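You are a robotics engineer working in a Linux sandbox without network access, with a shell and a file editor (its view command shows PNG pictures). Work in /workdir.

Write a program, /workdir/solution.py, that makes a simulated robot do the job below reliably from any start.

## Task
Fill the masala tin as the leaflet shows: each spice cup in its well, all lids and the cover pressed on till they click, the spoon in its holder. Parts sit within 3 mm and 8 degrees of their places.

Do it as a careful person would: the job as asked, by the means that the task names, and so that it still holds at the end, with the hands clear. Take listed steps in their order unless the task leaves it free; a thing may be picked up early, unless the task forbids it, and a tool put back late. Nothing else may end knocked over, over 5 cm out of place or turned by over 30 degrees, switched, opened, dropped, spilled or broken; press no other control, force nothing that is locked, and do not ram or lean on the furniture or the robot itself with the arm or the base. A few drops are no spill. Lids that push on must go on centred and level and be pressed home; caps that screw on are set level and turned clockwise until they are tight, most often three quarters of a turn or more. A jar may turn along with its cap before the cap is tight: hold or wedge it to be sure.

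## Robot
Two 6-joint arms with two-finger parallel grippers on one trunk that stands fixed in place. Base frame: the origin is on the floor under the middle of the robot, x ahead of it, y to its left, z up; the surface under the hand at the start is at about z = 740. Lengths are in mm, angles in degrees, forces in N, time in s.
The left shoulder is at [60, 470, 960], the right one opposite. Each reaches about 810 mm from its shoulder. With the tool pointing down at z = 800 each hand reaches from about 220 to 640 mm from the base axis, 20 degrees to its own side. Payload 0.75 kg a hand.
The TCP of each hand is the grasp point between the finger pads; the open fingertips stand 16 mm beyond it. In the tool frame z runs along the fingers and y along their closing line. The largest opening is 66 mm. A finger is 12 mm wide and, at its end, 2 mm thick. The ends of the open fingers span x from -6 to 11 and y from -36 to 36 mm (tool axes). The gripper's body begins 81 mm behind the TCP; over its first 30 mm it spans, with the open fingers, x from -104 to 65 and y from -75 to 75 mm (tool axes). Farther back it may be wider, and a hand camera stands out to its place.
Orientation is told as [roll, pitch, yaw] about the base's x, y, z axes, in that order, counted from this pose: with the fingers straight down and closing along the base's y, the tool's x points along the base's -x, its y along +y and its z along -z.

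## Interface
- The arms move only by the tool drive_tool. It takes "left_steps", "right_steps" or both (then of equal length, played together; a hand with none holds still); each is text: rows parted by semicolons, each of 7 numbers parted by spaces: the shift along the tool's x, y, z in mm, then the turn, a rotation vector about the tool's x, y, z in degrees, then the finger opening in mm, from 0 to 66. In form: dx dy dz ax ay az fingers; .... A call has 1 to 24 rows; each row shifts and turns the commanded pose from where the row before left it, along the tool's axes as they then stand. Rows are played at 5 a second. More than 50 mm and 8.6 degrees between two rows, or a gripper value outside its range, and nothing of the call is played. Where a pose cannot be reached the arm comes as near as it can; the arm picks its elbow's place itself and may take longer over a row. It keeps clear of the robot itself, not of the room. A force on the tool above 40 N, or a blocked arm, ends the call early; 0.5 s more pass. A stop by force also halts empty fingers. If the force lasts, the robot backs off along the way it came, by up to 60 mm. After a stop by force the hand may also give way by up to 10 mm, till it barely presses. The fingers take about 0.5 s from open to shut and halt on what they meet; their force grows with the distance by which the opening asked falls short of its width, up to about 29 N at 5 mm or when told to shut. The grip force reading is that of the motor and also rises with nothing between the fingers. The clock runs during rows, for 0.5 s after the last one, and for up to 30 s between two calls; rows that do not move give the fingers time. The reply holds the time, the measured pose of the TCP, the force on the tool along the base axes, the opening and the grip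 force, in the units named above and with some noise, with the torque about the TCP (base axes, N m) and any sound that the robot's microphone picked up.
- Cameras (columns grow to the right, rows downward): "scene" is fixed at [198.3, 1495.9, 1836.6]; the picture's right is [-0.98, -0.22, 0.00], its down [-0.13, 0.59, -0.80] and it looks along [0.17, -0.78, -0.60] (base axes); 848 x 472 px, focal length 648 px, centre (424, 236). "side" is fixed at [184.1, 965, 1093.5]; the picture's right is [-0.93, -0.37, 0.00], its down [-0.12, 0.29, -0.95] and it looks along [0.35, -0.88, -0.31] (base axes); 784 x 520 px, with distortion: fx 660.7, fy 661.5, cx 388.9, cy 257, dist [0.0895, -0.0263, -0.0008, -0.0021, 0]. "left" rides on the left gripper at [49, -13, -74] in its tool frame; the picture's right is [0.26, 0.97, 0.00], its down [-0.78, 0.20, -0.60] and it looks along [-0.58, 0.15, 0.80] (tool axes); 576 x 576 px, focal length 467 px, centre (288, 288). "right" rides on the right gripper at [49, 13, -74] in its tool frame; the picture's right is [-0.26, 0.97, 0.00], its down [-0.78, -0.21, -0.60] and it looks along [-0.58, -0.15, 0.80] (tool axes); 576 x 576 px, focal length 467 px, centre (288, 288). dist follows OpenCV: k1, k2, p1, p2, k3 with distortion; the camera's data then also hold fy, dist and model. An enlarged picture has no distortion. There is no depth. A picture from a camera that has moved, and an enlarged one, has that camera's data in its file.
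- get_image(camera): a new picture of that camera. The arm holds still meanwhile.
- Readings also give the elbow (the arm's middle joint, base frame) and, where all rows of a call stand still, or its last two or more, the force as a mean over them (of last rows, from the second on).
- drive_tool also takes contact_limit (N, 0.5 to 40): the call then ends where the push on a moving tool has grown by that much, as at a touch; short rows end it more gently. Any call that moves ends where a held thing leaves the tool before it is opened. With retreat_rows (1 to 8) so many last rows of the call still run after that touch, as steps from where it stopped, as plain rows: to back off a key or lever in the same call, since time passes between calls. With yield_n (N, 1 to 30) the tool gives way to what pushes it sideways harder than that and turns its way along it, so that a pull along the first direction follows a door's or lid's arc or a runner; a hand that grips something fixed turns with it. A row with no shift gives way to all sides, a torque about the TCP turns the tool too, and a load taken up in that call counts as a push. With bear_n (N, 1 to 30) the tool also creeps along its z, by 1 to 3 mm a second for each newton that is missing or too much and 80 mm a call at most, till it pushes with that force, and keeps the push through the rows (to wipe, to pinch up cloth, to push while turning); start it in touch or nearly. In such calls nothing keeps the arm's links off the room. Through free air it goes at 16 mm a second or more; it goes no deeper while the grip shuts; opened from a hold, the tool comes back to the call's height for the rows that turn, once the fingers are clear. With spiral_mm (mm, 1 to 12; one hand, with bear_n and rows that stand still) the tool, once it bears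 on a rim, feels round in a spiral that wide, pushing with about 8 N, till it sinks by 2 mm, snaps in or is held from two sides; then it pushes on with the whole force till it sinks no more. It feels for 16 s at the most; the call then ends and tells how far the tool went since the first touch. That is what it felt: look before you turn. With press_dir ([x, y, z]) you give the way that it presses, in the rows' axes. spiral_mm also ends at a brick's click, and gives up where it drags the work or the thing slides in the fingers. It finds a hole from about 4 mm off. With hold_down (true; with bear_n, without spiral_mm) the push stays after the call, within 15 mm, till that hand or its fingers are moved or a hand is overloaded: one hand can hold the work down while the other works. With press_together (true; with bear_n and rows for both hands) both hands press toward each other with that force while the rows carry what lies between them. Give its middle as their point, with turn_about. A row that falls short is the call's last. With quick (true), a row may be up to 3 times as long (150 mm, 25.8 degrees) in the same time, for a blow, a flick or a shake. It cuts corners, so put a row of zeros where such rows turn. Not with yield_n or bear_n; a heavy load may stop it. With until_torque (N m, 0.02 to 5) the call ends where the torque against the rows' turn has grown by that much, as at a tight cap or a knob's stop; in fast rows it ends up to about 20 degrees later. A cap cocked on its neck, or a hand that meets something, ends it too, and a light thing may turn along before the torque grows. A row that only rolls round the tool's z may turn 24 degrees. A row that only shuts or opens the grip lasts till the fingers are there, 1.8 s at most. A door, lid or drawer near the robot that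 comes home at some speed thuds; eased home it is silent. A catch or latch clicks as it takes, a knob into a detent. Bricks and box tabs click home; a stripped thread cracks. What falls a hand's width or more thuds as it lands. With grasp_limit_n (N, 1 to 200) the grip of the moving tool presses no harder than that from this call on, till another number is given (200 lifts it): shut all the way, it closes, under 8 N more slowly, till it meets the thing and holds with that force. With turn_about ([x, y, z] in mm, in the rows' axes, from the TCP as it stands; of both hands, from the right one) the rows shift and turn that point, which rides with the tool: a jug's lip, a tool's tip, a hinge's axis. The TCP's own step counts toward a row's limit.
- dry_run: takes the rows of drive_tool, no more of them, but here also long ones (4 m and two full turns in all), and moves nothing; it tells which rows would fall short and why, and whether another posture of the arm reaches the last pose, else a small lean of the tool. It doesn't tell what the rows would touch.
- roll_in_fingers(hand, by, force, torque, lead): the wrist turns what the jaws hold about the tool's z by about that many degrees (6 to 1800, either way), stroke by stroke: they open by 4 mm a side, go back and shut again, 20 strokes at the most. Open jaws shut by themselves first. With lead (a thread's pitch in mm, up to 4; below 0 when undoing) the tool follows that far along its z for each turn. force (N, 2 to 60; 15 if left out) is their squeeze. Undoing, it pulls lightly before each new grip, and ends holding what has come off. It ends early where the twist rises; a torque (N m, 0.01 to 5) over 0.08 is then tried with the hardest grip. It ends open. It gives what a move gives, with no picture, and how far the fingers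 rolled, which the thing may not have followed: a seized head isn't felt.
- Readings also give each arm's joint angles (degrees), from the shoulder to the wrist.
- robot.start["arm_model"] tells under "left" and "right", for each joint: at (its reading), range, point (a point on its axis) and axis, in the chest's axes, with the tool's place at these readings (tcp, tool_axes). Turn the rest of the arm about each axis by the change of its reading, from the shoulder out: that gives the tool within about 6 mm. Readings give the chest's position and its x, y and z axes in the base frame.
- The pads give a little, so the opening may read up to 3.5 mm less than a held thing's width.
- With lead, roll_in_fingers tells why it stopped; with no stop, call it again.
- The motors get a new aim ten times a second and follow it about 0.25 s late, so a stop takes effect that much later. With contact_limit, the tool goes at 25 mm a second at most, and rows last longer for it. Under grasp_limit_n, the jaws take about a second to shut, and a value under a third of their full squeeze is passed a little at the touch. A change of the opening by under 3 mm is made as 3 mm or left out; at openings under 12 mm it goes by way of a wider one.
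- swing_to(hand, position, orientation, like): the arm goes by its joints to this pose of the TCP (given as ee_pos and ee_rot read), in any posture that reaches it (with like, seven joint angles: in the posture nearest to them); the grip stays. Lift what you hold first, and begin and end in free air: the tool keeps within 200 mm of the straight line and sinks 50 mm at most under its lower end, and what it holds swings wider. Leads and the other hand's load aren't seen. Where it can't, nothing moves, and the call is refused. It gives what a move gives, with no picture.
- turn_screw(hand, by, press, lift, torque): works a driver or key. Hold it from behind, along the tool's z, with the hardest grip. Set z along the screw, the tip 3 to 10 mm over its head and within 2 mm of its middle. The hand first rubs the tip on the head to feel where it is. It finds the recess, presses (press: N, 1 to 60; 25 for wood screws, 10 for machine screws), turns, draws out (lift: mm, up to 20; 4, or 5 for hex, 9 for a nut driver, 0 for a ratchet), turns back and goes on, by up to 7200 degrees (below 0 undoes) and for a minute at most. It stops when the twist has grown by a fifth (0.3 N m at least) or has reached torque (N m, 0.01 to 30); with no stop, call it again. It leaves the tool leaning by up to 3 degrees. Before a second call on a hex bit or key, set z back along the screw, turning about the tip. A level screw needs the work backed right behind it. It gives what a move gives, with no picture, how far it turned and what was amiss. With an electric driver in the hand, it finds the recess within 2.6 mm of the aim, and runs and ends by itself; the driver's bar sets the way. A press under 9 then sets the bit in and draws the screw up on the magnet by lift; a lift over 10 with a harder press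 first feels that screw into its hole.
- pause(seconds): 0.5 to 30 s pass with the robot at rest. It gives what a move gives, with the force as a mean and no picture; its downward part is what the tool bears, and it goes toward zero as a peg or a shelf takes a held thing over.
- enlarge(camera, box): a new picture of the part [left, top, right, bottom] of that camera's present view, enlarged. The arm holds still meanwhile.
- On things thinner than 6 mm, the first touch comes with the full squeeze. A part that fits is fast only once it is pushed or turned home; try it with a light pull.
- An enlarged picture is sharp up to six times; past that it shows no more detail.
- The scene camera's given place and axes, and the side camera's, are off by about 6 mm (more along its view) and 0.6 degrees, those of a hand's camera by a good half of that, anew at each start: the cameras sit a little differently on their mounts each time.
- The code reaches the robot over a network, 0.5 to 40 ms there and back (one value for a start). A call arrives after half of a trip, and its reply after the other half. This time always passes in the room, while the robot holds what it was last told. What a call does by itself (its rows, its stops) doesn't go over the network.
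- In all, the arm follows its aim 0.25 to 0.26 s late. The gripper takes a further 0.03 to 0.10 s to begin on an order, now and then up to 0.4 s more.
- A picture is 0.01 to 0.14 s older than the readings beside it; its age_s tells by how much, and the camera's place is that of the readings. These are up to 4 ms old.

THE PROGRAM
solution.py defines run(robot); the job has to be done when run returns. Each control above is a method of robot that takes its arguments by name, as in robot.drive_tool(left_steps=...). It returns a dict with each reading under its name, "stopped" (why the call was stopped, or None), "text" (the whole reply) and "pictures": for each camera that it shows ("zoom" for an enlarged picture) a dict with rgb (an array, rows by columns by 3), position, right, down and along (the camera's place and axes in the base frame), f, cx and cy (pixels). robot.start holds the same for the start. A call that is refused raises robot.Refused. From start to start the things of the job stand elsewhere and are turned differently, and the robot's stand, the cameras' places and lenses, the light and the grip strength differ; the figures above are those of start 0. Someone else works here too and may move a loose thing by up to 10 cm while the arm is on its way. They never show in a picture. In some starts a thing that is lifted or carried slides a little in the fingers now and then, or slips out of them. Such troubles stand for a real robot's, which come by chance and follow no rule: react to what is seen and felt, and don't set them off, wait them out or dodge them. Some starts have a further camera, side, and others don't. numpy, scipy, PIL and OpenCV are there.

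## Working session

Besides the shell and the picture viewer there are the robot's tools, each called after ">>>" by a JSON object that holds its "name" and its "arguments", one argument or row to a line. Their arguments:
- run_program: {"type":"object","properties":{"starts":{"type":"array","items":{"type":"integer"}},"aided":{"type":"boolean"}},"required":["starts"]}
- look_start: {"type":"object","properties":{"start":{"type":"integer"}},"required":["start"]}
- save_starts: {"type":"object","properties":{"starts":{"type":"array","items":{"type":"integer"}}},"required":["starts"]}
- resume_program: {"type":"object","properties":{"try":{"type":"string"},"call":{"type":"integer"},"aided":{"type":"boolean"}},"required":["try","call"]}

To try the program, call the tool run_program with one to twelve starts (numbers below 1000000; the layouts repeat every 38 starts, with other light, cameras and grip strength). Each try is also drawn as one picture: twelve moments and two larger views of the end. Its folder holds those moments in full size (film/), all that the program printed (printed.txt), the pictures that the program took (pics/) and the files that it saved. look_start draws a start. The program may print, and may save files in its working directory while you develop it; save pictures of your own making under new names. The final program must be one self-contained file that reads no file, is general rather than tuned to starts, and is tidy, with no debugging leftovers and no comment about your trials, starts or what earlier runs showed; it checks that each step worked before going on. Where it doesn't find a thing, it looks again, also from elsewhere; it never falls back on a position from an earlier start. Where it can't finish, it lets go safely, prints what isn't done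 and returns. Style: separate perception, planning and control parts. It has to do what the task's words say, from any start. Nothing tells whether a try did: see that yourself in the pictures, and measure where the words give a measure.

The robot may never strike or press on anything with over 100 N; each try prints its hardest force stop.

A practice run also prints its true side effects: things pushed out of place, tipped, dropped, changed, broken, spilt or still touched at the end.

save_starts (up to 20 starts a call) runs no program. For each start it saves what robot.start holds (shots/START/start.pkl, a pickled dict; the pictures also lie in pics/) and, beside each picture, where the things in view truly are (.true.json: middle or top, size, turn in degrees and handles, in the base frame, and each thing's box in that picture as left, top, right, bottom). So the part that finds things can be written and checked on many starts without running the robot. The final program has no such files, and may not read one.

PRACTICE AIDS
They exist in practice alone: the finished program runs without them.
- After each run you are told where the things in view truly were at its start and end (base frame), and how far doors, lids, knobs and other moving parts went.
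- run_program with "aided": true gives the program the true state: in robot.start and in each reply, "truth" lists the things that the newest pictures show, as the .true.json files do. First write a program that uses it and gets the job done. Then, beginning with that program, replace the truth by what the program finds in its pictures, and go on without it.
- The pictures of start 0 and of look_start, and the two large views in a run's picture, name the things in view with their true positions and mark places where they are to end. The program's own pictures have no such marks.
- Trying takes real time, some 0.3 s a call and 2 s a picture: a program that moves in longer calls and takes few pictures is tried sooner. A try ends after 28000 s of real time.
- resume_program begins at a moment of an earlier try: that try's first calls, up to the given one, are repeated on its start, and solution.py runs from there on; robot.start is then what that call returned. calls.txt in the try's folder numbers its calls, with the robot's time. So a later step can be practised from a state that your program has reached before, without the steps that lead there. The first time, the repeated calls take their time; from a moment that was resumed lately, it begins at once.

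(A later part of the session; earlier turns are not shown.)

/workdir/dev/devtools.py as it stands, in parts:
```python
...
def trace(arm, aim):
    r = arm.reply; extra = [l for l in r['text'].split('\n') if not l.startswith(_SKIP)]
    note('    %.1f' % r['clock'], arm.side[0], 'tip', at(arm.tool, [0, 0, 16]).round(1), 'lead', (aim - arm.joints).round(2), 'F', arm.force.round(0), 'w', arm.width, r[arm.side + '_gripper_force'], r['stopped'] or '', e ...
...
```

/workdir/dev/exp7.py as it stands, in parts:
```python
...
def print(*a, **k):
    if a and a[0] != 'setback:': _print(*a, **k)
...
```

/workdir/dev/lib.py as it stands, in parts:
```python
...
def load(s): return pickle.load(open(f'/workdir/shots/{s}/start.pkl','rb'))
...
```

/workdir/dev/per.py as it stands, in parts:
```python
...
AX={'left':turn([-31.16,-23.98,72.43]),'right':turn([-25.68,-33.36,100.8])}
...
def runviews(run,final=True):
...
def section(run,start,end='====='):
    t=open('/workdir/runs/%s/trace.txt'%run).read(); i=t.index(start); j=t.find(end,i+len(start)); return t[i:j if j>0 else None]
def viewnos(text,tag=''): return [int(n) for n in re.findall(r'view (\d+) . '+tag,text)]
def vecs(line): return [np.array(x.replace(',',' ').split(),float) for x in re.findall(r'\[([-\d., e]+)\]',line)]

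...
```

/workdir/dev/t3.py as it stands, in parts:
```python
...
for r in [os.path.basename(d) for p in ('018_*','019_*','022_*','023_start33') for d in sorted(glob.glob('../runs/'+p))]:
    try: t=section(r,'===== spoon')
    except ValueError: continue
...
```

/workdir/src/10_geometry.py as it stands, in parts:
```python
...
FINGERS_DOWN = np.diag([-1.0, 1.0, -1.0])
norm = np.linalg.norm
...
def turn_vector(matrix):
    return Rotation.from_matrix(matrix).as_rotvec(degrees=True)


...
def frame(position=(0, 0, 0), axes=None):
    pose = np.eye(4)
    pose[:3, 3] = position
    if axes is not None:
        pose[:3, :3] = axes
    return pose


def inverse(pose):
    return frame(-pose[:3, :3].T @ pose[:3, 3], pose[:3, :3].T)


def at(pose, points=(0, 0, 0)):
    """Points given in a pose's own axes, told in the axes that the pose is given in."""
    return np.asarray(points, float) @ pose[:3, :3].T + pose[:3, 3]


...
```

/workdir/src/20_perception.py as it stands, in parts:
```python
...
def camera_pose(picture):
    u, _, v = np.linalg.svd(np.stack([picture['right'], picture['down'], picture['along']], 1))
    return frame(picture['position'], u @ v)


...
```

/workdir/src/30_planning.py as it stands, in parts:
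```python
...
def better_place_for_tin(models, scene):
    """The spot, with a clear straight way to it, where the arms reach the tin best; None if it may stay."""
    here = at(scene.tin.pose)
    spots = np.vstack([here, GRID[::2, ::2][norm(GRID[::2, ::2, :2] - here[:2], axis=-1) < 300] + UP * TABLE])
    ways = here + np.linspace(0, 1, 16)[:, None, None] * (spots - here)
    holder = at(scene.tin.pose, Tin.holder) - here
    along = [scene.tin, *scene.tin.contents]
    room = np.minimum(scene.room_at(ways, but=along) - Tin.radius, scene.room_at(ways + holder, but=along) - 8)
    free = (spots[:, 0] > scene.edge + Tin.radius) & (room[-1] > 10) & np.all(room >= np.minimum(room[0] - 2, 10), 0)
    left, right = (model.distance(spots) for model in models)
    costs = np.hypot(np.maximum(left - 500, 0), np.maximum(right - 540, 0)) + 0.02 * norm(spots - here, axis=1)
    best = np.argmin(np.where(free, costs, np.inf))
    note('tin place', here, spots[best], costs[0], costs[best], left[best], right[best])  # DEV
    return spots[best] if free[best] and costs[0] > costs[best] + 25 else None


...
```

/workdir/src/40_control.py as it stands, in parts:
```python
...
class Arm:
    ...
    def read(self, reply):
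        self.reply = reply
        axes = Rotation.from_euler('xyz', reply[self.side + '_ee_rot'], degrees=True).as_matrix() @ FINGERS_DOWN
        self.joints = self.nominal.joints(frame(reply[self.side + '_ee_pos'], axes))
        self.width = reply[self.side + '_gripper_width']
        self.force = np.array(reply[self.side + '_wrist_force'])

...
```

```bash
cd /workdir/dev; python - <<'E'
from per import *
for run,k in [('025_start121','===== lid 0'),('025_start121','===== lid 3'),('025_start118','===== spoon'),('025_start124','===== spoon')]:
    s=section(run,k); print(run); print('\n'.join(l[:150].replace('np.float64','') for l in s.split('\n') if not l.startswith(('    ','  view','tin place'))))
E
```

```text
025_start121
===== lid 0
  locate lid ((0.79), array([501.29, 320.87, 757.15]), (0.3))
pick lid left 0.16 [ 25.6   38.87  89.46 -16.56  54.86 -79.4 ] lean 12 (10.8, 8) True at [501.29 320.87 757.15] 0
  before grip 0.79 0.93 [-0.06  0.2   0.19] 0.3
  in hand 0.7 0.72 0.62 [ 0.25  0.   18.56] [ 0.43  0.01 18.95] [ 0.71  0.1  -0.  ]
place lid [0.06] [-16]
  in hand 0.88 0.89 0.54 [ 0.43  0.01 18.95] [ 0.48 -0.03 18.93] [-0.09  0.65  0.  ]
  tin 0.78 0.49 [383.05 -39.44 740.29] -178.1 0.2
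  hover 11 [ -2.23   2.93 -57.47] 0.6
  in hand 0.87 0.88 0.54 [ 0.43  0.01 18.95] [ 0.5  -0.03 18.88] [-0.13  0.7   0.  ]
  tin 0.67 0.35 [382.99 -38.78 740.41] -178.4 0.1
  hover 11 [-3.87  4.18 -6.45] 1.2
  in hand 0.88 0.88 0.54 [ 0.43  0.01 18.95] [ 0.47 -0.02 18.93] [-0.09  0.66  0.  ]
  tin 0.67 0.35 [383.17 -38.93 740.3 ] -178.4 0.1
  hover 11 [-3.81  2.93 -6.42] 1.0
  in hand 0.87 0.88 0.54 [ 0.43  0.01 18.95] [ 0.52 -0.03 18.84] [-0.14  0.68  0.  ]
  tin 0.67 0.35 [383.21 -38.89 740.49] -178.4 0.2
  hover 11 [-2.67  3.36 -5.52] 1.0
  in hand 0.88 0.89 0.56 [ 0.43  0.01 18.95] [ 0.48 -0.03 18.93] [-0.08  0.75  0.  ]
  tin 0.66 0.35 [383.23 -39.13 740.33] -178.4 0.1
  hover 11 [-1.29  2.87 -4.87] 0.8
  in hand 0.88 0.89 0.54 [ 0.43  0.01 18.95] [ 0.49 -0.03 18.91] [-0.09  0.72  0.  ]
  tin 0.67 0.34 [383.19 -38.83 740.48] -178.3 0.2
  hover 11 [-1.56  1.6  -4.7 ] 0.2
SETBACK the lid does not come to rest over its seat
  tin 0.77 0.67 [383.42 -39.36 740.67] -178.2 0.3
place lid [0.02] [-24]
  in hand 0.88 0.89 0.54 [ 0.43  0.01 18.95] [ 0.51 -0.02 18.91] [-0.09  0.65  0.  ]
  tin 0.78 0.49 [383.28 -39.41 740.3 ] -178.3 0.2
  hover 11 [  0.28   2.69 -57.12] 0.4
  in hand 0.88 0.89 0.54 [ 0.43  0.01 18.95] [ 0.51 -0.03 18.89] [-0.09  0.67  0.  ]
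  tin 0.66 0.34 [383.13 -39.37 740.49] -177.9 0.2
  hover 11 [-1.03  5.16 -5.28] 1.0
  in hand 0.87 0.88 0.54 [ 0.43  0.01 18.95] [ 0.53 -0.02 18.85] [-0.13  0.71  0.  ]
  tin 0.67 0.33 [383.15 -39.08 740.11] -178.3 0.1
  hover 11 [-2.22  3.89 -4.56] 1.1
  in hand 0.88 0.89 0.54 [ 0.43  0.01 18.95] [ 0.49 -0.03 18.94] [-0.06  0.68  0.  ]
  tin 0.69 0.33 [383.04 -39.07 740.25] -178.2 0.1
  hover 11 [-3.39  1.52 -4.64] 0.7
  in hand 0.88 0.89 0.54 [ 0.43  0.01 18.95] [ 0.53 -0.03 18.85] [-0.11  0.72  0.  ]
  tin 0.68 0.33 [383.09 -38.88 740.18] -178.3 0.2
  hover 11 [-1.44  0.78 -2.74] 0.3
  in hand 0.88 0.89 0.54 [ 0.43  0.01 18.95] [ 0.49 -0.03 18.93] [-0.06  0.68  0.  ]
  tin 0.67 0.33 [382.84 -38.96 740.08] -178.3 0.2
  hover 11 [ 0.18 -0.56  1.77] 0.6
  lowered [ 1.83 -1.2   3.85] [-4.1  8.   1.5]
  in hand 0.88 0.89 0.54 [ 0.43  0.01 18.95] [ 0.48 -0.03 18.96] [-0.06  0.75  0.  ]
  sunk [-2.15  0.4   3.85] 0.3
  in hand 0.88 0.89 0.54 [ 0.43  0.01 18.95] [ 0.51 -0.02 18.91] [-0.08  0.61  0.  ]
  tin 0.75 0.49 [383.47 -39.56 740.38] -178.1 0.1
  hover 11 [ -1.93   2.09 -56.25] 0.5
  in hand 0.88 0.89 0.54 [ 0.43  0.01 18.95] [ 0.5  -0.02 18.92] [-0.09  0.74  0.  ]
  tin 0.67 0.33 [383.36 -39.16 740.51] -178.1 0.1
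  hover 11 [-2.93  3.84 -4.83] 0.9
  in hand 0.88 0.89 0.54 [ 0.43  0.01 18.95] [ 0.49 -0.03 18.95] [-0.07  0.75  0.  ]
  tin 0.65 0.33 [383.39 -39.06 740.13] -178.1 0.1
  hover 11 [-0.64  3.31 -2.8 ] 0.6
  in hand 0.88 0.89 0.54 [ 0.43  0.01 18.95] [ 0.54 -0.02 18.84] [-0.1   0.73  0.  ]
  tin 0.64 0.33 [383.47 -39.2  740.33] -178.1 0.1
  hover 11 [-0.6   0.47 -0.72] 0.4
  lowered [ 1.51 -3.32  5.81] [-1.1  4.   2.2]
  in hand 0.88 0.89 0.54 [ 0.43  0.01 18.95] [ 0.5  -0.03 18.93] [-0.05  0.68  0.  ]
  sunk [-2.65  2.51  5.81] 0.9
  in hand 0.87 0.89 0.56 [ 0.43  0.01 18.95] [ 0.52 -0.04 18.95] [0.01 1.12 0.  ]
  tin 0.76 0.5 [383.33 -39.57 740.23] -178.1 0.1
  hover 11 [ -3.13   3.06 -61.27] 1.2
  in hand 0.88 0.89 0.54 [ 0.43  0.01 18.95] [ 0.52 -0.03 18.92] [-0.11  0.81  0.  ]
  tin 0.66 0.33 [383.54 -39.17 740.39] -178.1 0.1
  hover 11 [-1.74  3.55 -4.46] 0.8
  in hand 0.88 0.89 0.54 [ 0.43  0.01 18.95] [ 0.57 -0.03 18.8 ] [-0.15  0.77  0.  ]
  tin 0.65 0.33 [383.46 -39.15 740.44] -178.1 0.1
  hover 11 [-0.23  0.53 -0.59] 0.2
  lowered [ 1.48 -3.36  5.6 ] [-4.2  8.   3. ]
  in hand 0.88 0.89 0.54 [ 0.43  0.01 18.95] [ 0.51 -0.03 18.94] [-0.06  0.69  0.  ]
  sunk [-2.64  2.56  5.59] 0.9
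  in hand 0.85 0.87 0.56 [ 0.43  0.01 18.95] [ 0.53 -0.04 18.94] [-0.04  1.04  0.  ]
  tin 0.75 0.5 [383.29 -39.19 740.01] -178.1 0.2
  hover 11 [ -3.03   3.17 -59.64] 0.9
  in hand 0.88 0.89 0.56 [ 0.43  0.01 18.95] [ 0.5  -0.04 18.95] [-0.09  0.8   0.  ]
  tin 0.66 0.33 [383.56 -39.11 740.5 ] -178.1 0.1
  hover 11 [-0.78  3.92 -3.55] 0.8
  in hand 0.87 0.88 0.54 [ 0.43  0.01 18.95] [ 0.58 -0.04 18.8 ] [-0.15  0.79  0.  ]
  tin 0.64 0.33 [383.39 -39.22 740.18] -178.1 0.0
  hover 11 [ 0.02  0.14 -0.15] 0.3
  lowered [ 0.54 -1.4   2.36] [-6.8 12.2  1.7]
  in hand 0.88 0.89 0.56 [ 0.43  0.01 18.95] [ 0.41 -0.04 19.05] [-0.09  0.65  0.  ]
  sunk [-1.03  1.1   2.36] 0.3
  locate lid ((0.87), array([383.72, -39.75, 783.19]), (0.2))
  tin 0.75 0.72 [383.55 -39.45 740.48] -178.2 0.1
confirm lid [-0.22  0.28 -0.29] 0.2 178.2

025_start121
===== lid 3
  locate lid ((0.68), array([709.2 , 298.65, 748.51]), (0.3))
pick lid left 0.71 [  19.58   64.48   44.    -17.3    47.56 -152.15] lean 28 (10.8, 8) True at [709.2  298.65 748.51] 0
  before grip 0.75 0.87 [-0.7  -0.05  0.22] 0.8
  in hand 0.64 0.72 0.6 [-2.57  0.   17.54] [-3.53  0.17 17.23] [ 1.02 -0.7   0.  ]
place lid [-0.09] [-32]
  in hand 0.91 0.92 0.6 [-3.53  0.17 17.23] [-3.4   0.13 17.03] [0.02 0.01 0.  ]
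  tin 0.8 0.32 [383.58 -39.55 739.64] -178.4 0.2
  hover 11 [ -4.68   2.57 -62.65] 1.0
  in hand 0.81 0.86 0.6 [-3.53  0.17 17.23] [-3.69  0.18 17.97] [-0.02  1.15  0.  ]
  tin 0.79 0.22 [384.11 -40.03 739.62] -178.3 0.3
  hover 11 [-3.45  3.56 -8.25] 1.3
  in hand 0.64 0.82 0.6 [-3.53  0.17 17.23] [-3.9   0.29 18.87] [-0.16  2.78  0.  ]
  tin 0.79 0.21 [384.28 -39.75 739.49] -178.3 0.3
  hover 11 [-3.99  3.72 -4.88] 3.6
  in hand 0.76 0.77 0.62 [-3.9   0.29 18.87] [-4.13  0.39 19.52] [ 0.05  0.82 -0.  ]
  tin 0.75 0.24 [384.07 -39.75 739.54] -178.3 0.2
  hover 11 [-0.03  3.14 -2.46] 0.9
  in hand 0.76 0.76 0.62 [-3.9   0.29 18.87] [-4.11  0.39 19.48] [ 0.05  0.84 -0.  ]
  tin 0.73 0.24 [384.18 -39.91 739.57] -178.3 0.2
  hover 11 [-0.12  0.38 -0.95] 0.3
  lowered [ 0.54 -2.37  2.79] [-8.3 13.7  2.5]
  in hand 0.77 0.77 0.62 [-3.9   0.29 18.87] [-4.09  0.38 19.44] [ 0.05  0.81 -0.  ]
  sunk [-1.67  1.77  2.78] 0.1
SETBACK the lid did not click
  locate lid ((0.66), array([442.12, -74.2 , 784.  ]), (0.8))
  tin 0.72 0.41 [385.2  -41.82 741.47] -179.9 0.2
confirm lid [-3.55  1.48 -0.69] 0.6 179.9
pick lid right 0.53 [48.13 50.47 60.45 -7.55 70.31 62.61] lean 0 (10.8, 8) True at [442.12 -74.2  784.  ] 1
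  before grip 0.59 1.0 [ 0.03 -1.74  0.28] 2.0
  in hand 0.06 0.42 0.61 [ 2.5  0.  18.8] [ 4.07  0.45 17.17] [ 0.15 -6.36  0.  ]
place lid [0.01] [-52]
  in hand 0.81 0.84 0.52 [ 4.07  0.45 17.17] [ 4.22  0.61 17.34] [ 0.2   0.82 -0.  ]
  tin 0.73 0.36 [385.17 -42.49 740.89] -179.5 0.4
  hover 11 [ -0.24  -1.19 -53.48] 0.6
  in hand 0.81 0.84 0.52 [ 4.07  0.45 17.17] [ 4.2   0.6  17.41] [ 0.23  0.94 -0.  ]
  tin 0.75 0.26 [384.44 -43.12 740.94] -179.5 0.5
  hover 11 [-0.48 -1.35  1.12] 0.3
  lowered [-0.15  0.97  1.08] [3.7 5.4 5.6]
  in hand 0.84 0.85 0.52 [ 4.07  0.45 17.17] [ 4.1   0.55 17.43] [ 0.24  0.57 -0.  ]
  sunk [ 0.85 -0.49  1.09] 0.1
  locate lid ((0.87), array([437.63, -72.78, 784.2 ]), (0.4))
  tin 0.71 0.79 [384.49 -41.82 739.72] -179.2 0.2
confirm lid [0.85 0.7  1.55] 0.6 179.2

025_start118
===== spoon 0
  locate spoon ((0.61), array([691.44, 270.84, 809.11]), (0.9))
pick spoon left 2.32 [  6.64  61.66  43.32  41.24  60.82 -71.65] lean -40 (0.7, 8) True at [691.44 270.84 809.11] 1
  before grip 0.74 0.64 [ 0.31 -0.57  0.62] 0.8
  in hand 0.59 0.75 0.39 [2.95 0.   8.54] [1.13 0.19 7.54] [ 1.32 -0.03 -0.  ]
place spoon [0.24] [0]
  in hand 0.66 0.69 0.38 [1.13 0.19 7.54] [1.19 0.21 7.32] [0.4  1.87 0.  ]
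  tin 0.7 0.15 [447.68  29.11 740.96] -86.1 0.1
  hover 33 [   9.9  -119.12  -57.56] 0.5
  in hand 0.63 0.65 0.43 [1.13 0.19 7.54] [1.09 0.21 7.28] [0.35 1.31 0.  ]
  hover 33 [-0.74  0.11 -0.09] 0.3
  lowered [-0.17 -0.82 -1.74] [-1.3  2.   1.6]
  in hand 0.13 0.15 0.39 [1.13 0.19 7.54] [0.65 0.2  8.06] [ 0.29 -0.58  0.  ]
  sunk [ 0.81 -0.23  2.26] 0.1
  locate spoon ((0.55), array([455.34, -85.21, 812.1 ]), (0.4))
  tin 0.7 0.14 [446.96  30.56 740.83] -86.3 0.0
confirm spoon [ 0.12  0.9  -0.61] 0.4 6.0
SETBACK the spoon is not home
  locate spoon None
  locate spoon ((0.7), array([456.29, -84.09, 811.56]), (0.8))
  tin 0.62 0.88 [446.8   31.69 741.19] -84.9 0.4
confirm spoon [ 0.6  -1.15 -2.17] 1.2 1.4
  locate spoon ((0.61), array([455.97, -83.99, 811.51]), (1.3))
  tin 0.59 0.95 [447.34  31.79 741.02] -85.3 0.4
confirm spoon [ 0.53 -1.02 -2.04] 1.3 1.7

025_start124
===== spoon 0
  locate spoon ((0.62), array([586.15, 227.29, 808.51]), (0.5))
pick spoon left 0.38 [ 23.47  55.27  47.6    2.86  77.13 111.05] lean 4 (0.7, 8) True at [586.15 227.29 808.51] 1
  before grip 0.65 1.0 [-1.32  3.83  0.64] 0.8
  in hand 0.48 0.63 0.68 [ 2.45 -0.    8.7 ] [3.27 0.55 8.89] [ 0.34 -0.04 -0.  ]
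place spoon [0.26] [0]
  in hand 0.61 0.61 0.69 [3.27 0.55 8.89] [2.7  1.17 7.7 ] [ 0.93 -0.73  0.  ]
  tin 0.57 0.32 [350.71  29.02 740.65] 103.6 0.4
  hover 33 [ -0.35  -1.36 -60.28] 1.1
  in hand 0.36 0.55 0.42 [3.27 0.55 8.89] [2.81 1.08 7.76] [ 0.14  3.96 -0.  ]
  tin 0.5 0.23 [350.57  28.96 741.36] 103.6 0.4
  hover 33 [-2.44  4.95 -2.46] 4.5
  in hand 0.59 0.59 0.42 [2.81 1.08 7.76] [3.36 1.05 6.81] [0.1  1.07 0.  ]
  tin 0.5 0.19 [350.81  28.42 739.66] 103.4 0.3
  hover 33 [ 0.95 -2.1  -2.09] 0.3
  in hand 0.57 0.56 0.42 [2.81 1.08 7.76] [3.36 1.06 6.83] [0.08 0.9  0.  ]
  tin 0.48 0.2 [350.65  28.84 740.16] 103.5 0.4
  hover 33 [0.45 0.19 0.02] 0.4
  lowered [  2.9  -10.    17.75] [-2.4 -0.3 22.9]
  in hand 0.3 0.53 0.49 [2.81 1.08 7.76] [2.51 1.24 5.72] [-0.46 -5.13  0.  ]
  sunk [-10.8   -0.51  23.81] 3.1
  in hand 0.39 0.58 0.75 [2.51 1.24 5.72] [3.15 1.15 4.52] [ 2.17 -9.05  0.  ]
  tin 0.58 0.27 [350.59  28.24 740.04] 103.3 0.2
  hover 33 [  4.61  -7.14 -64.25] 10.2
  in hand 0.52 0.61 0.58 [3.15 1.15 4.52] [2.84 1.31 4.22] [-0.29  2.04  0.  ]
  tin 0.53 0.2 [351.5   26.91 739.95] 103.4 0.2
  hover 33 [ 0.31 -1.69 -0.9 ] 0.4
  lowered [-0.09 -2.57  1.66] [ 0.1 -1.8  3.2]
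  in hand 0.46 0.52 0.6 [3.15 1.15 4.52] [2.73 1.27 3.95] [-0.14 -0.44 -0.  ]
  sunk [0.01 0.68 5.66] 0.4
  locate spoon ((0.61), array([325.53, 139.64, 809.86]), (1.0))
  tin 0.52 0.92 [350.79  27.45 740.25] 103.4 0.0
confirm spoon [-0.98 -1.4  -2.24] 1.0 2.1
SETBACK the spoon is not home
  locate spoon ((0.63), array([326.06, 138.64, 808.74]), (0.9))
  tin 0.52 0.93 [351.02  27.36 740.32] 103.4 0.0
confirm spoon [-1.92 -1.61 -3.45] 0.9 1.6
pick spoon left 0.35 [ 51.76  26.96 100.86  -1.56  53.36 -22.23] lean 0 (0.7, 8) True at [326.06 138.64 808.74] 1
  before grip 0.53 1.0 [-1.1   1.8  -0.26] 1.7
  in hand 0.55 0.6 0.71 [2.5 0.  8.7] [ 3.68  0.28 10.28] [ 0.09 -0.94  0.  ]
place spoon [0.13] [0]
  in hand 0.56 0.6 0.72 [ 3.68  0.28 10.28] [3.08 0.85 9.82] [ 0.51 -1.27  0.  ]
  tin 0.58 0.32 [350.69  27.91 740.06] 102.5 0.0
  hover 33 [  2.76  -8.29 -58.5 ] 0.7
  in hand 0.4 0.51 0.49 [ 3.68  0.28 10.28] [3.23 1.16 8.68] [ 0.26  3.64 -0.  ]
  tin 0.49 0.24 [350.82  27.25 739.83] 103.2 0.1
  hover 33 [-2.84  3.65 -3.26] 3.5
  in hand 0.52 0.58 0.58 [3.23 1.16 8.68] [3.54 1.41 7.17] [0.04 1.73 0.  ]
  tin 0.46 0.23 [350.9   27.01 739.82] 103.2 0.2
  hover 33 [ 0.01 -0.36  0.38] 1.1
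  lowered [ 1.41 -2.47  1.62] [ 1.6 -1.9  3. ]
  in hand 0.53 0.57 0.51 [3.23 1.16 8.68] [3.9  1.16 7.37] [ 0.34  0.31 -0.  ]
  sunk [-2.73 -0.8   5.61] 0.7
  locate spoon ((0.6), array([325.54, 139.66, 809.74]), (0.9))
  tin 0.52 0.93 [351.18  27.38 740.29] 103.5 0.0
confirm spoon [-0.84 -1.26 -2.33] 0.9 1.5
SETBACK the spoon is not home
  locate spoon ((0.61), array([325.96, 138.61, 808.53]), (0.8))
  tin 0.51 0.92 [351.03  27.38 740.46] 103.4 0.0
confirm spoon [-1.94 -1.3  -3.82] 0.9 1.2
pick spoon left 0.35 [ 51.74  27.   100.85  -1.48  53.38 -22.92] lean 0 (0.7, 8) True at [325.96 138.61 808.53] 1
  before grip 0.47 1.0 [-0.88  1.63 -0.42] 1.1
  in hand 0.54 0.61 0.68 [2.5 0.  8.7] [2.25 0.54 8.63] [-0.59 -0.11  0.  ]
place spoon [0.1] [0]
  in hand 0.62 0.63 0.69 [2.25 0.54 8.63] [2.21 0.88 7.78] [ 0.28 -0.24  0.  ]
  tin 0.59 0.31 [350.66  27.88 740.03] 102.5 0.0
  hover 33 [  2.12  -6.76 -59.5 ] 1.0
  in hand 0.42 0.5 0.43 [2.25 0.54 8.63] [1.74 1.09 7.93] [0.16 2.65 0.  ]
  tin 0.45 0.23 [351.1   27.37 740.16] 103.2 0.2
  hover 33 [-0.56 -1.63 -0.35] 0.8
  lowered [-0.02  0.18 -0.71] [ 1.9 -1.4  3.5]
  in hand 0.43 0.53 0.44 [2.25 0.54 8.63] [2.16 0.9  7.85] [ 0.24 -0.45 -0.  ]
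  sunk [ 0.1  -0.39  4.07] 0.4
  locate spoon ((0.6), array([325.07, 139.52, 810.11]), (0.7))
  tin 0.53 0.93 [350.73  27.48 740.39] 103.4 0.0
confirm spoon [-1.08 -1.07 -2.06] 0.7 0.8
SETBACK the spoon is not home
  locate spoon ((0.6), array([325.88, 138.75, 808.98]), (0.9))
  tin 0.51 0.92 [350.92  27.8  740.36] 103.3 0.1
confirm spoon [-2.13 -1.13 -3.4 ] 1.0 1.2
pick spoon left 0.35 [ 51.78  26.9  100.92  -1.6   53.36 -23.09] lean 0 (0.7, 8) True at [325.88 138.75 808.98] 1
  before grip 0.51 1.0 [-1.23  1.92 -0.  ] 1.0
  in hand 0.56 0.6 0.68 [2.5 0.  8.7] [2.35 0.65 8.33] [ 0.05  0.38 -0.  ]
place spoon [0.11] [0]
  in hand 0.64 0.64 0.68 [2.35 0.65 8.33] [2.56 0.72 7.87] [ 0.18 -0.03 -0.  ]
  tin 0.56 0.33 [350.57  27.88 739.98] 103.3 0.1
  hover 33 [  0.75  -0.39 -57.21] 0.2
  in hand 0.4 0.55 0.43 [2.35 0.65 8.33] [2.13 1.   7.54] [0.12 2.88 0.  ]
  tin 0.48 0.24 [351.04  27.24 739.91] 103.2 0.2
  hover 33 [-1.11  4.54 -2.65] 2.8
  in hand 0.53 0.52 0.46 [2.13 1.   7.54] [2.2  1.14 7.04] [-0.08  1.1   0.  ]
  tin 0.45 0.22 [351.34  27.33 738.42] 103.4 0.2
  tin again None
SETBACK the tin is not where it was
  tin 0.67 0.66 [350.45  28.52 740.37] 103.5 0.1
place spoon [0.13] [0]
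  in hand 0.5 0.61 0.73 [2.13 1.   7.54] [1.97 1.24 7.41] [ 0.57 -3.45  0.  ]
  tin 0.57 0.31 [350.6   27.86 739.89] 102.4 0.0
  hover 33 [  0.88  -3.34 -59.28] 3.3
  in hand 0.45 0.51 0.47 [1.97 1.24 7.41] [1.82 1.3  7.32] [0.19 2.33 0.  ]
  tin 0.48 0.22 [350.78  27.28 740.  ] 103.1 0.1
  hover 33 [-0.45 -1.41 -0.38] 0.9
  lowered [-0.38  0.48 -0.29] [ 1.1 -1.5  2.4]
  in hand 0.57 0.65 0.5 [1.97 1.24 7.41] [2.37 1.23 6.58] [ 0.5  -1.03 -0.  ]
  sunk [0.55 0.26 3.71] 0.1
  locate spoon ((0.58), array([325.6 , 139.28, 810.12]), (0.7))
  tin 0.52 0.93 [350.92  27.41 740.36] 103.5 0.0
confirm spoon [-1.29 -1.49 -2.08] 0.7 1.5
SETBACK the spoon is not home
  locate spoon ((0.62), array([326.27, 137.98, 808.76]), (0.8))
  tin 0.52 0.93 [350.94  27.48 740.6 ] 103.4 0.1
confirm spoon [-2.71 -1.63 -3.77] 0.8 1.3
pick spoon left 0.39 [ 51.63  27.05 100.71  -1.14  53.41 -22.96] lean 0 (0.7, 8) True at [326.27 137.98 808.76] 1
  before grip 0.51 1.0 [-0.42  1.82 -0.36] 1.0
  in hand 0.5 0.61 0.7 [2.5 0.  8.7] [4.18 0.5  8.7 ] [ 1.02  0.33 -0.  ]
place spoon [0.15] [0]
  in hand 0.57 0.59 0.72 [4.18 0.5  8.7 ] [3.1  1.1  7.82] [ 0.56 -1.59  0.  ]
  tin 0.57 0.31 [350.83  28.12 739.98] 102.4 0.1
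  hover 33 [  3.39  -7.45 -59.01] 0.9
  in hand 0.4 0.55 0.49 [4.18 0.5  8.7 ] [4.08 1.08 6.88] [ 0.13  3.21 -0.  ]
  tin 0.45 0.25 [350.73  29.32 741.52] 103.5 0.4
  hover 33 [-3.23  4.77 -0.35] 3.7
  in hand 0.61 0.62 0.5 [4.08 1.08 6.88] [4.58 1.03 6.07] [ 0.08  0.63 -0.  ]
  tin 0.49 0.22 [351.08  27.63 739.88] 103.4 0.1
  hover 33 [ 0.67 -0.96 -3.43] 0.4
  in hand 0.57 0.6 0.5 [4.08 1.08 6.88] [4.52 1.08 6.07] [0.03 0.39 0.  ]
  tin 0.44 0.22 [350.58  28.87 740.82] 103.5 0.4
  tin again None
SETBACK the tin is not where it was
  tin 0.68 0.66 [350.53  28.68 740.76] 103.5 0.1
place spoon [0.18] [0]
  in hand 0.55 0.69 0.74 [4.08 1.08 6.88] [4.51 1.16 5.82] [ 0.48 -3.66  0.  ]
  tin 0.56 0.32 [350.8   29.1  740.51] 103.6 0.4
  hover 33 [ -0.19  -3.36 -59.96] 3.4
  in hand 0.49 0.6 0.51 [4.51 1.16 5.82] [4.58 1.13 5.74] [0.17 2.79 0.  ]
  tin 0.48 0.23 [350.83  29.43 741.61] 103.7 0.4
  hover 33 [0.68 3.33 0.37] 2.6
  in hand 0.6 0.56 0.55 [4.58 1.13 5.74] [4.7  1.11 5.52] [-0.12  0.33  0.  ]
  tin 0.5 0.23 [350.35  29.17 741.16] 103.6 0.4
  hover 33 [ 0.01  0.55 -0.36] 0.9
  lowered [ 0.21 -1.79  1.86] [ 0.4 -2.4  2.8]
  in hand 0.58 0.64 0.53 [4.58 1.13 5.74] [4.67 1.09 5.52] [-0.12 -2.29  0.  ]
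  sunk [-1.78  0.23  5.87] 0.6
  locate spoon ((0.59), array([324.54, 141.9 , 812.04]), (0.6))
  tin 0.52 0.92 [351.08  27.62 740.27] 103.5 0.0
confirm spoon [ 1.36 -0.88 -0.09] 0.7 1.5
```

```bash
cd /workdir/dev && python - <<'E'
from per import *
s=section('025_start121','===== lid 0'); L=s.split('\n'); i=[k for k,l in enumerate(L) if l.startswith('place')][0]
print('\n'.join(l[:150] for l in L[i:i+40] if l.startswith(('    ','  view'))))
V=runviews('025_start121')
for n in viewnos(s)[3:8]: print(n,V.rec[n]['q'].round(1))
for s in list(range(1000,1019))+[116]+list(range(14,40)):
    st=load(s); o=[]
    for side in ('left','right'):
        axes=Rotation.from_euler('xyz', st[side + '_ee_rot'], degrees=True).as_matrix() @ FINGERS_DOWN
        rel=inverse(frame(st[side+'_ee_pos'],axes))@camera_pose(st['pictures'][side]); p=st['pictures'][side]
        d=at(rel)-[48.6,12.9*(1 if side=='right' else -1),-74.1]
        if norm(d)>2.5 or len(p)!=9 or p['f']!=466.6 or norm(turn_vector(AX[side].T@rel[:3,:3]))>.6: print(s,side,d.round(1),p['f'],list(p))
E
```

```text
    535.4 l tip [384.2 -41.9 854.6] lead [ 0.27 -1.92  2.33 -0.58 -1.54  0.54] F [-8. 15. -1.] w 13.3 22.2  
  view 113 l check_load<hover<set_down<fetch
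    537.4 l tip [385.6 -42.6 803.6] lead [ 0.18 -1.17  1.74 -0.67 -1.13  0.7 ] F [ 1. -3.  4.] w 13.3 21.9  
  view 114 l check_load<hover<set_down<fetch
    538.3 l tip [385.7 -41.6 803.5] lead [ 0.39 -2.14  1.54 -0.67 -0.88  0.6 ] F [ 5. -9. -0.] w 13.3 22.0  
  view 115 l check_load<hover<set_down<fetch
    539.3 l tip [384.6 -42.1 802.8] lead [ 0.31 -1.39  1.48 -0.38 -0.88  0.52] F [-4.  6.  1.] w 13.3 21.7  
  view 116 l check_load<hover<set_down<fetch
    540.2 l tip [383.3 -41.8 802. ] lead [ 0.25 -1.16  1.03 -0.6  -0.53  0.35] F [ 1. -1.  0.] w 13.3 21.8  
  view 117 l check_load<hover<set_down<fetch
    541.2 l tip [382.6 -40.3 797.8] lead [ 0.19 -1.18  0.76 -0.55 -0.63  0.46] F [-7. 13.  0.] w 13.3 21.9  
    542.1 l tip [383.2 -42.1 801.8] lead [ 0.21 -2.14  1.38 -0.7  -0.81  0.77] F [ 4. -8.  0.] w 13.3 22.0  
    543.0 l tip [383.5 -40.1 802. ] lead [ 0.23 -2.17  1.98 -0.72 -1.45  0.58] F [-6. 11. -1.] w 13.3 22.1  
    544.0 l tip [383.6 -40.4 802. ] lead [ 0.19 -2.15  2.4  -0.19 -1.95  0.53] F [-1.  1.  1.] w 13.3 22.0  
  view 118 l check_load<hover<set_down<fetch
    544.9 l tip [384.2 -42.  803.2] lead [ 0.19 -1.97  1.58 -0.29 -1.19  0.47] F [-1.  1. -1.] w 13.3 21.9  
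    545.9 l tip [384.2 -42.3 802. ] lead [ 0.21 -2.08  2.03 -0.59 -1.19  0.47] F [-3.  4. -0.] w 13.3 21.9  
    546.8 l tip [383.2 -40.9 800.7] lead [ 0.2  -1.96  1.9  -0.6  -0.98  0.45] F [ 1. -2. -0.] w 13.3 22.0  
    547.8 l tip [382.3 -38.2 797.4] lead [ 0.2  -1.92  1.33 -0.39 -0.78  0.49] F [ 4. -9.  0.] w 13.3 22.3  
    550.0 l tip [382.3  31.8 972.6] lead [ 0.11 -2.88  1.29 -0.28 -0.39  0.29] F [  9. -12.   1.] w 13.3 21.7  
113 [  61.8   54.9   39.1  -11.1   78.9 -137. ]
114 [  61.8   57.2   44.3  -11.7   71.  -135.6]
115 [  61.8   57.3   44.2  -11.9   71.2 -135.8]
116 [  61.9   57.3   44.4  -12.1   71.2 -135.6]
117 [  61.9   57.4   44.3  -11.7   71.3 -135.5]
116 left [-5.   2.6  6.7] 466.6 ['position', 'right', 'down', 'along', 'f', 'cx', 'cy', 'age_s', 'rgb']
```

```bash
cd /workdir/dev && grep -n "ANCHOR\|SETBACK\|=====" ../runs/025_start121/trace.txt | cut -c1-100; python - <<'E'
from per import *
t=open('/workdir/runs/025_start121/trace.txt').read()
for s in t.split('====='):
    for side in 'lr':
        L=np.array([vecs(l)[1] for l in s.split('\n') if ' %s tip '%side in l])
        if len(L)>3: print(s.split('\n')[0][:18].ljust(18),side,len(L),L.mean(0).round(1),L.std(0).round(1))
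s=section('025_start121','===== turmeric'); L=s.split('\n'); i=[k for k,l in enumerate(L) if 'SETBACK' in l][0]
print('\n'.join(l[:250] for l in L[i-4:i+8]))
E
```

```text
105:===== cardamom cup 0
163:===== rock salt cup 3
208:===== chilli cup 2
218:SETBACK the chilli cup is no longer under the hand
286:===== turmeric cup 1
301:SETBACK the left arm was stopped: stopped in row 6 (left hand): the held thing left the tool; th
369:===== cumin cup 6
411:===== rose petal cup 5
491:===== mustard cup 4
625:===== lid 0
681:SETBACK the lid does not come to rest over its seat
813:===== lid 3
874:SETBACK the lid did not click
929:===== lid 2
978:===== lid 1
1022:===== lid 6
1089:===== lid 5
1161:===== lid 4
1208:===== cover 0
1255:===== spoon 0
    3.4 l tip [ 27 l 16 [ 0.1 -0.6 -0.6 -0.1 -0.2 -0.7] [0.7 1.2 0.7 0.5 1.  2.6]
    3.4 l tip [ 27 r 13 [ 0.6 -0.1 -1.3 -0.4 -0.2 -1.6] [1.9 2.7 2.3 1.5 1.6 5.6]
 cardamom cup 0    l 18 [-0.2 -0.8 -0.6  0.   0.1 -0.1] [0.1 0.6 0.4 0.1 0.3 0.2]
 cardamom cup 0    r 9 [-0.  -0.8 -0.5 -0.   0.1  0. ] [0.2 0.6 0.6 0.2 0.2 0.2]
 rock salt cup 3   l 19 [-0.1 -1.2 -0.6 -0.   0.1 -0. ] [0.1 0.7 0.4 0.1 0.3 0.2]
 chilli cup 2      l 28 [ 0.3 -0.6 -1.6 -0.2 -0.4  2.2] [ 1.2  2.6  4.7  1.1  2.9 10.8]
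 turmeric cup 1    l 37 [-0.3 -1.1  0.1  0.6 -0.4  2.1] [1.2 0.8 1.2 2.6 1.  9.4]
 cumin cup 6       l 16 [ 0.7 -1.3 -0.1 -0.2 -0.4 -1.6] [2.9 1.  1.1 0.5 0.9 6.1]
 rose petal cup 5  l 30 [ 0.1 -1.5  0.5 -0.2 -0.7  0.1] [0.2 0.8 0.4 0.2 0.3 0.2]
 mustard cup 4     l 48 [ 0.1 -2.   0.9 -0.5 -0.8  0.4] [0.1 0.8 0.6 0.2 0.3 0.2]
 lid 0             l 66 [ 0.1 -1.9  1.2 -0.4 -0.9  0.4] [0.1 0.8 0.5 0.2 0.3 0.2]
 lid 3             l 29 [-0.2 -1.9  1.6 -0.3 -0.3  1.3] [1.5 3.1 2.4 0.8 1.6 5.1]
 lid 3             r 25 [-0.1 -1.3 -0.2  0.  -0.  -0. ] [0.1 0.9 0.5 0.2 0.3 0.1]
 lid 2             r 23 [-0.1 -1.  -0.2  0.   0.1 -0. ] [0.1 0.8 0.4 0.2 0.3 0.2]
 lid 1             r 18 [-0.2 -1.  -0.2  0.   0.1 -0. ] [0.1 0.7 0.5 0.2 0.3 0.2]
 lid 6             r 29 [-0.1 -1.2 -0.3 -0.   0.1 -0.1] [0.2 0.8 0.4 0.1 0.3 0.3]
 lid 5             l 33 [ 0.  -1.7  0.5 -0.3 -0.6  0.2] [0.1 0.9 0.4 0.1 0.3 0.2]
 lid 4             l 21 [ 0.1 -1.4  0.4 -0.3 -0.5  0.2] [0.2 1.  0.4 0.2 0.4 0.5]
 cover 0           r 20 [-0.1 -1.4 -0.1 -0.   0.1  0. ] [0.1 0.9 0.5 0.2 0.2 0.2]
 spoon 0           l 27 [ 0.1 -1.6  0.4 -0.2 -0.6  0.1] [0.1 0.9 0.6 0.1 0.4 0.2]
    260.8 l tip [345.9 261.1 772.6] lead [-0.1  -0.93 -0.42 -0.03  0.35 -0.04] F [-0.  0. -2.] w 66.0 0.0  
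    261.7 l tip [345.6 261.3 772.8] lead [-0.06 -0.92 -0.4   0.01  0.1   0.31] F [ 4. -3.  1.] w 53.4 12.8  
    262.4 l tip [345.6 261.2 772.8] lead [-0.07 -0.93 -0.39  0.01  0.09  0.3 ] F [ 3. -3.  1.] w 53.4 13.0  
    264.5 l tip [345.7 261.3 797.7] lead [-0.05 -1.67 -0.7  -0.01  0.37  0.4 ] F [-0. -0. -0.] w 29.4 0.1 stopped in row 6 (left hand): the held thing left the tool; the commanded pose is now the measured one ['stopped in row 6 (left hand): the held 
SETBACK the left arm was stopped: stopped in row 6 (left hand): the held thing left the tool; the commanded pose is now the measured one
    266.6 l tip [345.  261.1 797.7] lead [-0.12 -0.95 -0.43  0.1   0.13  0.22] F [ 2. -2. -1.] w 57.8 0.0  
    267.3 l tip [345.1 261.1 797.7] lead [-0.11 -0.96 -0.41  0.11  0.12  0.22] F [ 2. -1. -1.] w 57.8 0.0  
    268.9 l tip [345.  260.4 828.1] lead [-0.1  -1.64 -0.72 -0.16  0.29  0.05] F [-0.  0. -6.] w 57.8 0.0  
    273.1 l tip [404.8 325.1 966. ] lead [-0.14 -1.63 -0.8  -0.1   0.24 -0.11] F [ 0. -0. -6.] w 65.7 0.0  
  view 54 l look_at<seek<fetch<try_to_install
    278.5 l tip [424.  321.3 946.8] lead [-5.6   0.37  1.66 10.31 -2.21 51.32] F [ 2. -1.  2.] w 65.7 0.1  
    280.8 l tip [440.8 325.3 951.6] lead [-0.3  -0.3  -0.07  0.57 -0.18 -0.13] F [-0.  0.  3.] w 65.7 0.1  
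```

```bash
cd /workdir/dev && sed -n 308,470p ../runs/025_start121/trace.txt | grep -E " tip |====" | cut -c1-135; grep " tip " ../runs/025_start121/trace.txt | grep -o "\['.*" | cut -c1-120 | sed 's/[0-9.]\+/N/g' | sort | uniq -c
```

```text
    280.8 l tip [440.8 325.3 951.6] lead [-0.3  -0.3  -0.07  0.57 -0.18 -0.13] F [-0.  0.  3.] w 65.7 0.1  
    285.2 l tip [ 281.7  405.1 1056.2] lead [ 0.41 -1.13 -0.26 -0.11  0.59 -0.13] F [ 6. -2.  3.] w 65.7 0.0  
    287.3 l tip [ 466.9  400.2 1036. ] lead [-0.39 -0.36 -0.76 -0.01 -0.33 -0.07] F [-6.  1. -3.] w 65.7 0.0  
    289.2 l tip [ 411.3  253.2 1036.2] lead [-0.05 -1.45 -0.16  0.01 -0.18 -0.22] F [-1.  1. -3.] w 65.7 0.0  
    291.2 l tip [ 297.9  136.2 1036.5] lead [ 0.33 -1.43 -0.43 -0.03 -0.06  0.13] F [ 6. -8.  2.] w 65.7 0.0  
    293.3 l tip [ 189.3  281.3 1059.1] lead [-0.04 -0.93 -0.14 -0.19  0.62 -0.3 ] F [ 3. -5.  2.] w 65.7 0.0  
    325.8 l tip [354.5 292.6 856.9] lead [-0.23 -0.23  0.24  0.05 -0.71 -0.37] F [ 0. -0.  3.] w 65.7 0.1  
    331.3 l tip [341.4 285.1 853.1] lead [-4.45 -3.32  6.49 12.85 -5.65 27.8 ] F [ 6. -2. -3.] w 65.7 0.0  
    333.2 l tip [351.1 305.4 851.4] lead [-0.28 -1.02  0.28  0.52 -0.27 -0.25] F [ 5. -1. -3.] w 65.7 0.2  
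    351.8 l tip [345.8 261.1 840.8] lead [ 0.09 -0.57 -0.2  -0.36 -0.33  0.02] F [-6.  4.  0.] w 65.7 0.1  
    353.3 l tip [345.8 262.6 794.5] lead [-0.05 -0.32  0.49 -0.01 -0.69  0.07] F [ 0. -1.  3.] w 65.7 0.0  
    354.9 l tip [345.8 262.3 772.4] lead [-0.05 -0.42  0.2   0.2  -0.67 -0.24] F [-1.  2.  3.] w 65.7 0.2  
    355.8 l tip [346.2 261.9 772.2] lead [-0.12 -1.07  0.08  0.02 -0.32 -0.23] F [-0.  1.  0.] w 52.8 13.0  
    356.5 l tip [346.1 261.7 772. ] lead [-0.09 -1.09  0.06 -0.12 -0.26 -0.23] F [-1.  2. -0.] w 52.8 12.5  
    358.2 l tip [345.9 261.6 796. ] lead [-0.06 -1.85 -0.34 -0.15 -0.06  0.26] F [ 2. -0. -5.] w 52.8 12.8  
    359.3 l tip [345.4 261.8 818.7] lead [-0.08 -2.06 -0.42 -0.09 -0.1   0.35] F [-1.  0. -6.] w 52.8 12.9  
    362.9 l tip [331.3 -66.5 864.7] lead [ 0.27 -0.64 -0.44 -0.29 -0.46  0.14] F [-7. 13. -2.] w 52.8 12.9  
    365.2 l tip [332.2 -68.3 787.5] lead [ 0.13 -0.72  0.61  0.09 -0.73 -0.39] F [ 0. -3.  3.] w 52.8 12.4  
    366.2 l tip [330.5 -66.5 786.5] lead [ 0.07 -1.72  0.81  0.19 -1.02 -0.19] F [-4.  8. -2.] w 52.8 12.7  
    368.2 l tip [330.5 -66.8 769.9] lead [ 0.12 -0.87  0.4  -0.11 -0.8  -0.18] F [-1.  4.  3.] w 52.8 13.0  
    369.1 l tip [331.  -67.2 770.1] lead [ 0.15 -1.72  0.17 -0.23 -0.45 -0.04] F [ 2. -3. -2.] w 57.8 0.0  
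    369.8 l tip [331.  -67.3 770.2] lead [ 0.15 -1.73  0.22 -0.23 -0.48 -0.05] F [ 2. -4. -1.] w 57.8 0.0  
    371.4 l tip [332.  -67.3 800.2] lead [ 0.1  -2.89  0.24  0.03 -0.58  0.14] F [ 1. -2. -5.] w 57.8 0.0  
    373.3 l tip [309.8 -75.1 873.2] lead [ 0.22 -2.87  1.23 -0.46 -0.96 -0.15] F [  5. -10.  -2.] w 65.8 0.1  
===== cumin cup 6
    378.8 l tip [601.3 502.5 846.1] lead [-0.19 -2.04  0.09  0.1  -0.55 -0.03] F [10.  1. -2.] w 65.8 0.1  
    380.1 l tip [589.8 507.  840.3] lead [-0.23 -0.53 -0.42 -0.1  -0.35 -0.47] F [-10.  -0.   0.] w 65.8 0.1  
    381.6 l tip [590.8 507.7 786.5] lead [-0.11 -0.65  0.47  0.23 -0.85 -0.25] F [2. 0. 4.] w 65.8 0.0  
    383.1 l tip [590.5 507.  766.2] lead [-0.22 -0.48  0.21  0.32 -0.72 -0.25] F [ 0. -0.  3.] w 65.8 0.0  
    384.1 l tip [590.9 507.  766.1] lead [-0.1  -1.47  0.04  0.09 -0.48 -0.04] F [ 0.  0. -0.] w 52.8 12.3  
    384.8 l tip [590.8 507.  766.1] lead [-0.1  -1.45 -0.    0.09 -0.46 -0.04] F [ 2.  0. -0.] w 52.8 12.9  
    386.5 l tip [590.3 506.  789.9] lead [-0.19 -2.45 -0.32  0.03 -0.35  0.01] F [ 0.  0. -5.] w 52.8 13.3  
    387.6 l tip [589.9 505.7 813.1] lead [-0.13 -2.43 -0.56  0.07 -0.06 -0.03] F [ 0.  0. -6.] w 52.8 12.1  
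    393.0 l tip [416.   55.1 863.9] lead [ 12.03   1.28  -4.15  -1.81   2.72 -25.22] F [-10.  11.  -1.] w 52.2 11.2  
    394.7 l tip [328.5  -9.9 864.4] lead [ 0.14 -1.11  0.38 -0.22 -0.42 -0.05] F [-8. 14. -2.] w 52.2 11.5  
    397.1 l tip [328.1  -8.6 794.5] lead [ 0.16 -0.71  0.85 -0.34 -1.02  0.28] F [ 2. -2.  2.] w 52.2 11.6  
    399.0 l tip [327.4  -9.4 778.9] lead [ 0.02 -0.86  0.86 -0.24 -1.17  0.12] F [ 1. -0.  3.] w 52.2 11.5  
    400.0 l tip [326.8  -9.  778.7] lead [-0.01 -1.75  0.36 -0.15 -0.83  0.01] F [-2.  4. -2.] w 58.2 0.1  
    400.7 l tip [326.9  -9.1 778.9] lead [-0.   -1.76  0.43 -0.15 -0.89  0.01] F [-1.  3. -1.] w 58.2 0.0  
    402.2 l tip [326.5  -9.7 808.7] lead [ 0.   -2.57 -0.19 -0.27 -0.19  0.26] F [ 0. -1. -4.] w 58.2 0.0  
    403.7 l tip [313.    0.  843.1] lead [ 0.29 -2.52  0.82 -0.28 -0.77  0.14] F [  7. -14.  -2.] w 66.0 0.1  
===== rose petal cup 5
    407.4 l tip [319.1 351.2 840.7] lead [-0.24 -1.54  0.64 -0.14 -0.48 -0.34] F [ 5. -3. -2.] w 66.0 0.1  
    408.7 l tip [335.8 347.2 841. ] lead [ 0.1  -0.41 -0.31 -0.09 -0.24 -0.2 ] F [-5.  3. -0.] w 66.0 0.1  
    410.2 l tip [335.9 346.3 794.9] lead [-0.21 -0.2   0.5   0.16 -0.6  -0.56] F [ 2. -0.  3.] w 66.0 0.0  
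    411.7 l tip [334.3 346.5 772.3] lead [-0.11 -0.3   0.08 -0.44 -0.68  0.41] F [-3.  1.  4.] w 66.0 0.0  
    412.6 l tip [339.  345.3 774. ] lead [-0.1  -0.96 -0.12 -0.32 -0.58  0.34] F [-1.  1. -2.] w 66.0 0.1  
    413.6 l tip [337.4 345.9 773.3] lead [-0.1  -0.89  0.63 -0.22 -0.38  0.15] F [ 4. -1. -1.] w 66.0 0.0  
    414.5 l tip [337.2 346.  773.4] lead [-0.05 -0.92  0.07 -0.27 -0.64  0.08] F [-2.  0. -0.] w 52.9 13.6  
    415.2 l tip [337.3 346.  773.3] lead [-0.1  -0.91  0.05 -0.14 -0.59 -0.07] F [-3.  1.  0.] w 52.9 13.1  
    416.9 l tip [338.8 344.2 799.7] lead [-0.11 -1.45 -0.02 -0.45 -0.47  0.25] F [-0. -0. -5.] w 52.9 12.7  
    418.0 l tip [340.4 343.1 825.6] lead [-0.1  -1.66  0.07 -0.19 -0.68  0.36] F [-0. -1. -6.] w 52.9 13.2  
    421.2 l tip [379.9  21.7 865.1] lead [ 0.22 -1.1   0.62 -0.36 -0.75  0.21] F [-8. 13. -2.] w 52.9 12.8  
    423.6 l tip [379.9  22.2 787.2] lead [ 0.26 -1.22  1.39 -0.45 -1.23  0.32] F [-1.  2.  2.] w 52.9 12.8  
    424.6 l tip [377.5  22.5 787.2] lead [ 0.09 -2.    0.31 -0.03 -0.59  0.25] F [-0.  0. -4.] w 52.9 13.0  
    426.5 l tip [379.  22. 777.] lead [ 0.33 -0.97  1.08 -0.49 -1.51  0.36] F [-5.  8.  4.] w 52.9 13.2  
    427.9 l tip [381.8  17.9 799.3] lead [ 0.07 -2.87  0.96 -0.2  -0.52  0.32] F [  7. -11.  -4.] w 52.9 13.0  
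    429.4 l tip [378.6  22.2 867.6] lead [ 0.18 -2.84  0.83 -0.07 -0.68  0.21] F [ 4. -5. -3.] w 52.9 12.9  
    432.0 l tip [379.1  21.6 788.2] lead [ 0.24 -0.89  0.75 -0.29 -0.76  0.22] F [-1.  2.  3.] w 52.9 13.6  
    433.0 l tip [377.8  21.6 788.1] lead [ 0.16 -1.93  0.94  0.02 -0.87  0.15] F [ 4. -6. -2.] w 52.9 13.4  
    434.9 l tip [379.2  21.  776.3] lead [ 0.36 -0.94  1.27 -0.45 -1.51  0.31] F [-2.  2.  6.] w 52.9 13.3  
    436.2 l tip [379.7  20.1 793.7] lead [ 0.16 -3.18  0.77 -0.22 -0.93  0.27] F [ 0. -2. -5.] w 52.9 13.1  
    437.8 l tip [376.7  21.8 866.4] lead [ 0.15 -2.72  0.56 -0.3  -0.51  0.18] F [  7. -11.  -3.] w 52.9 12.9  
    440.1 l tip [379.1  21.  786.8] lead [ 0.14 -0.63  0.12 -0.23 -0.22  0.16] F [-0.  2.  2.] w 52.9 13.2  
      8 ['heard: snap']
      1 ['stopped in row N (left hand): the held thing left the tool; the commanded pose is now the measured one']
```

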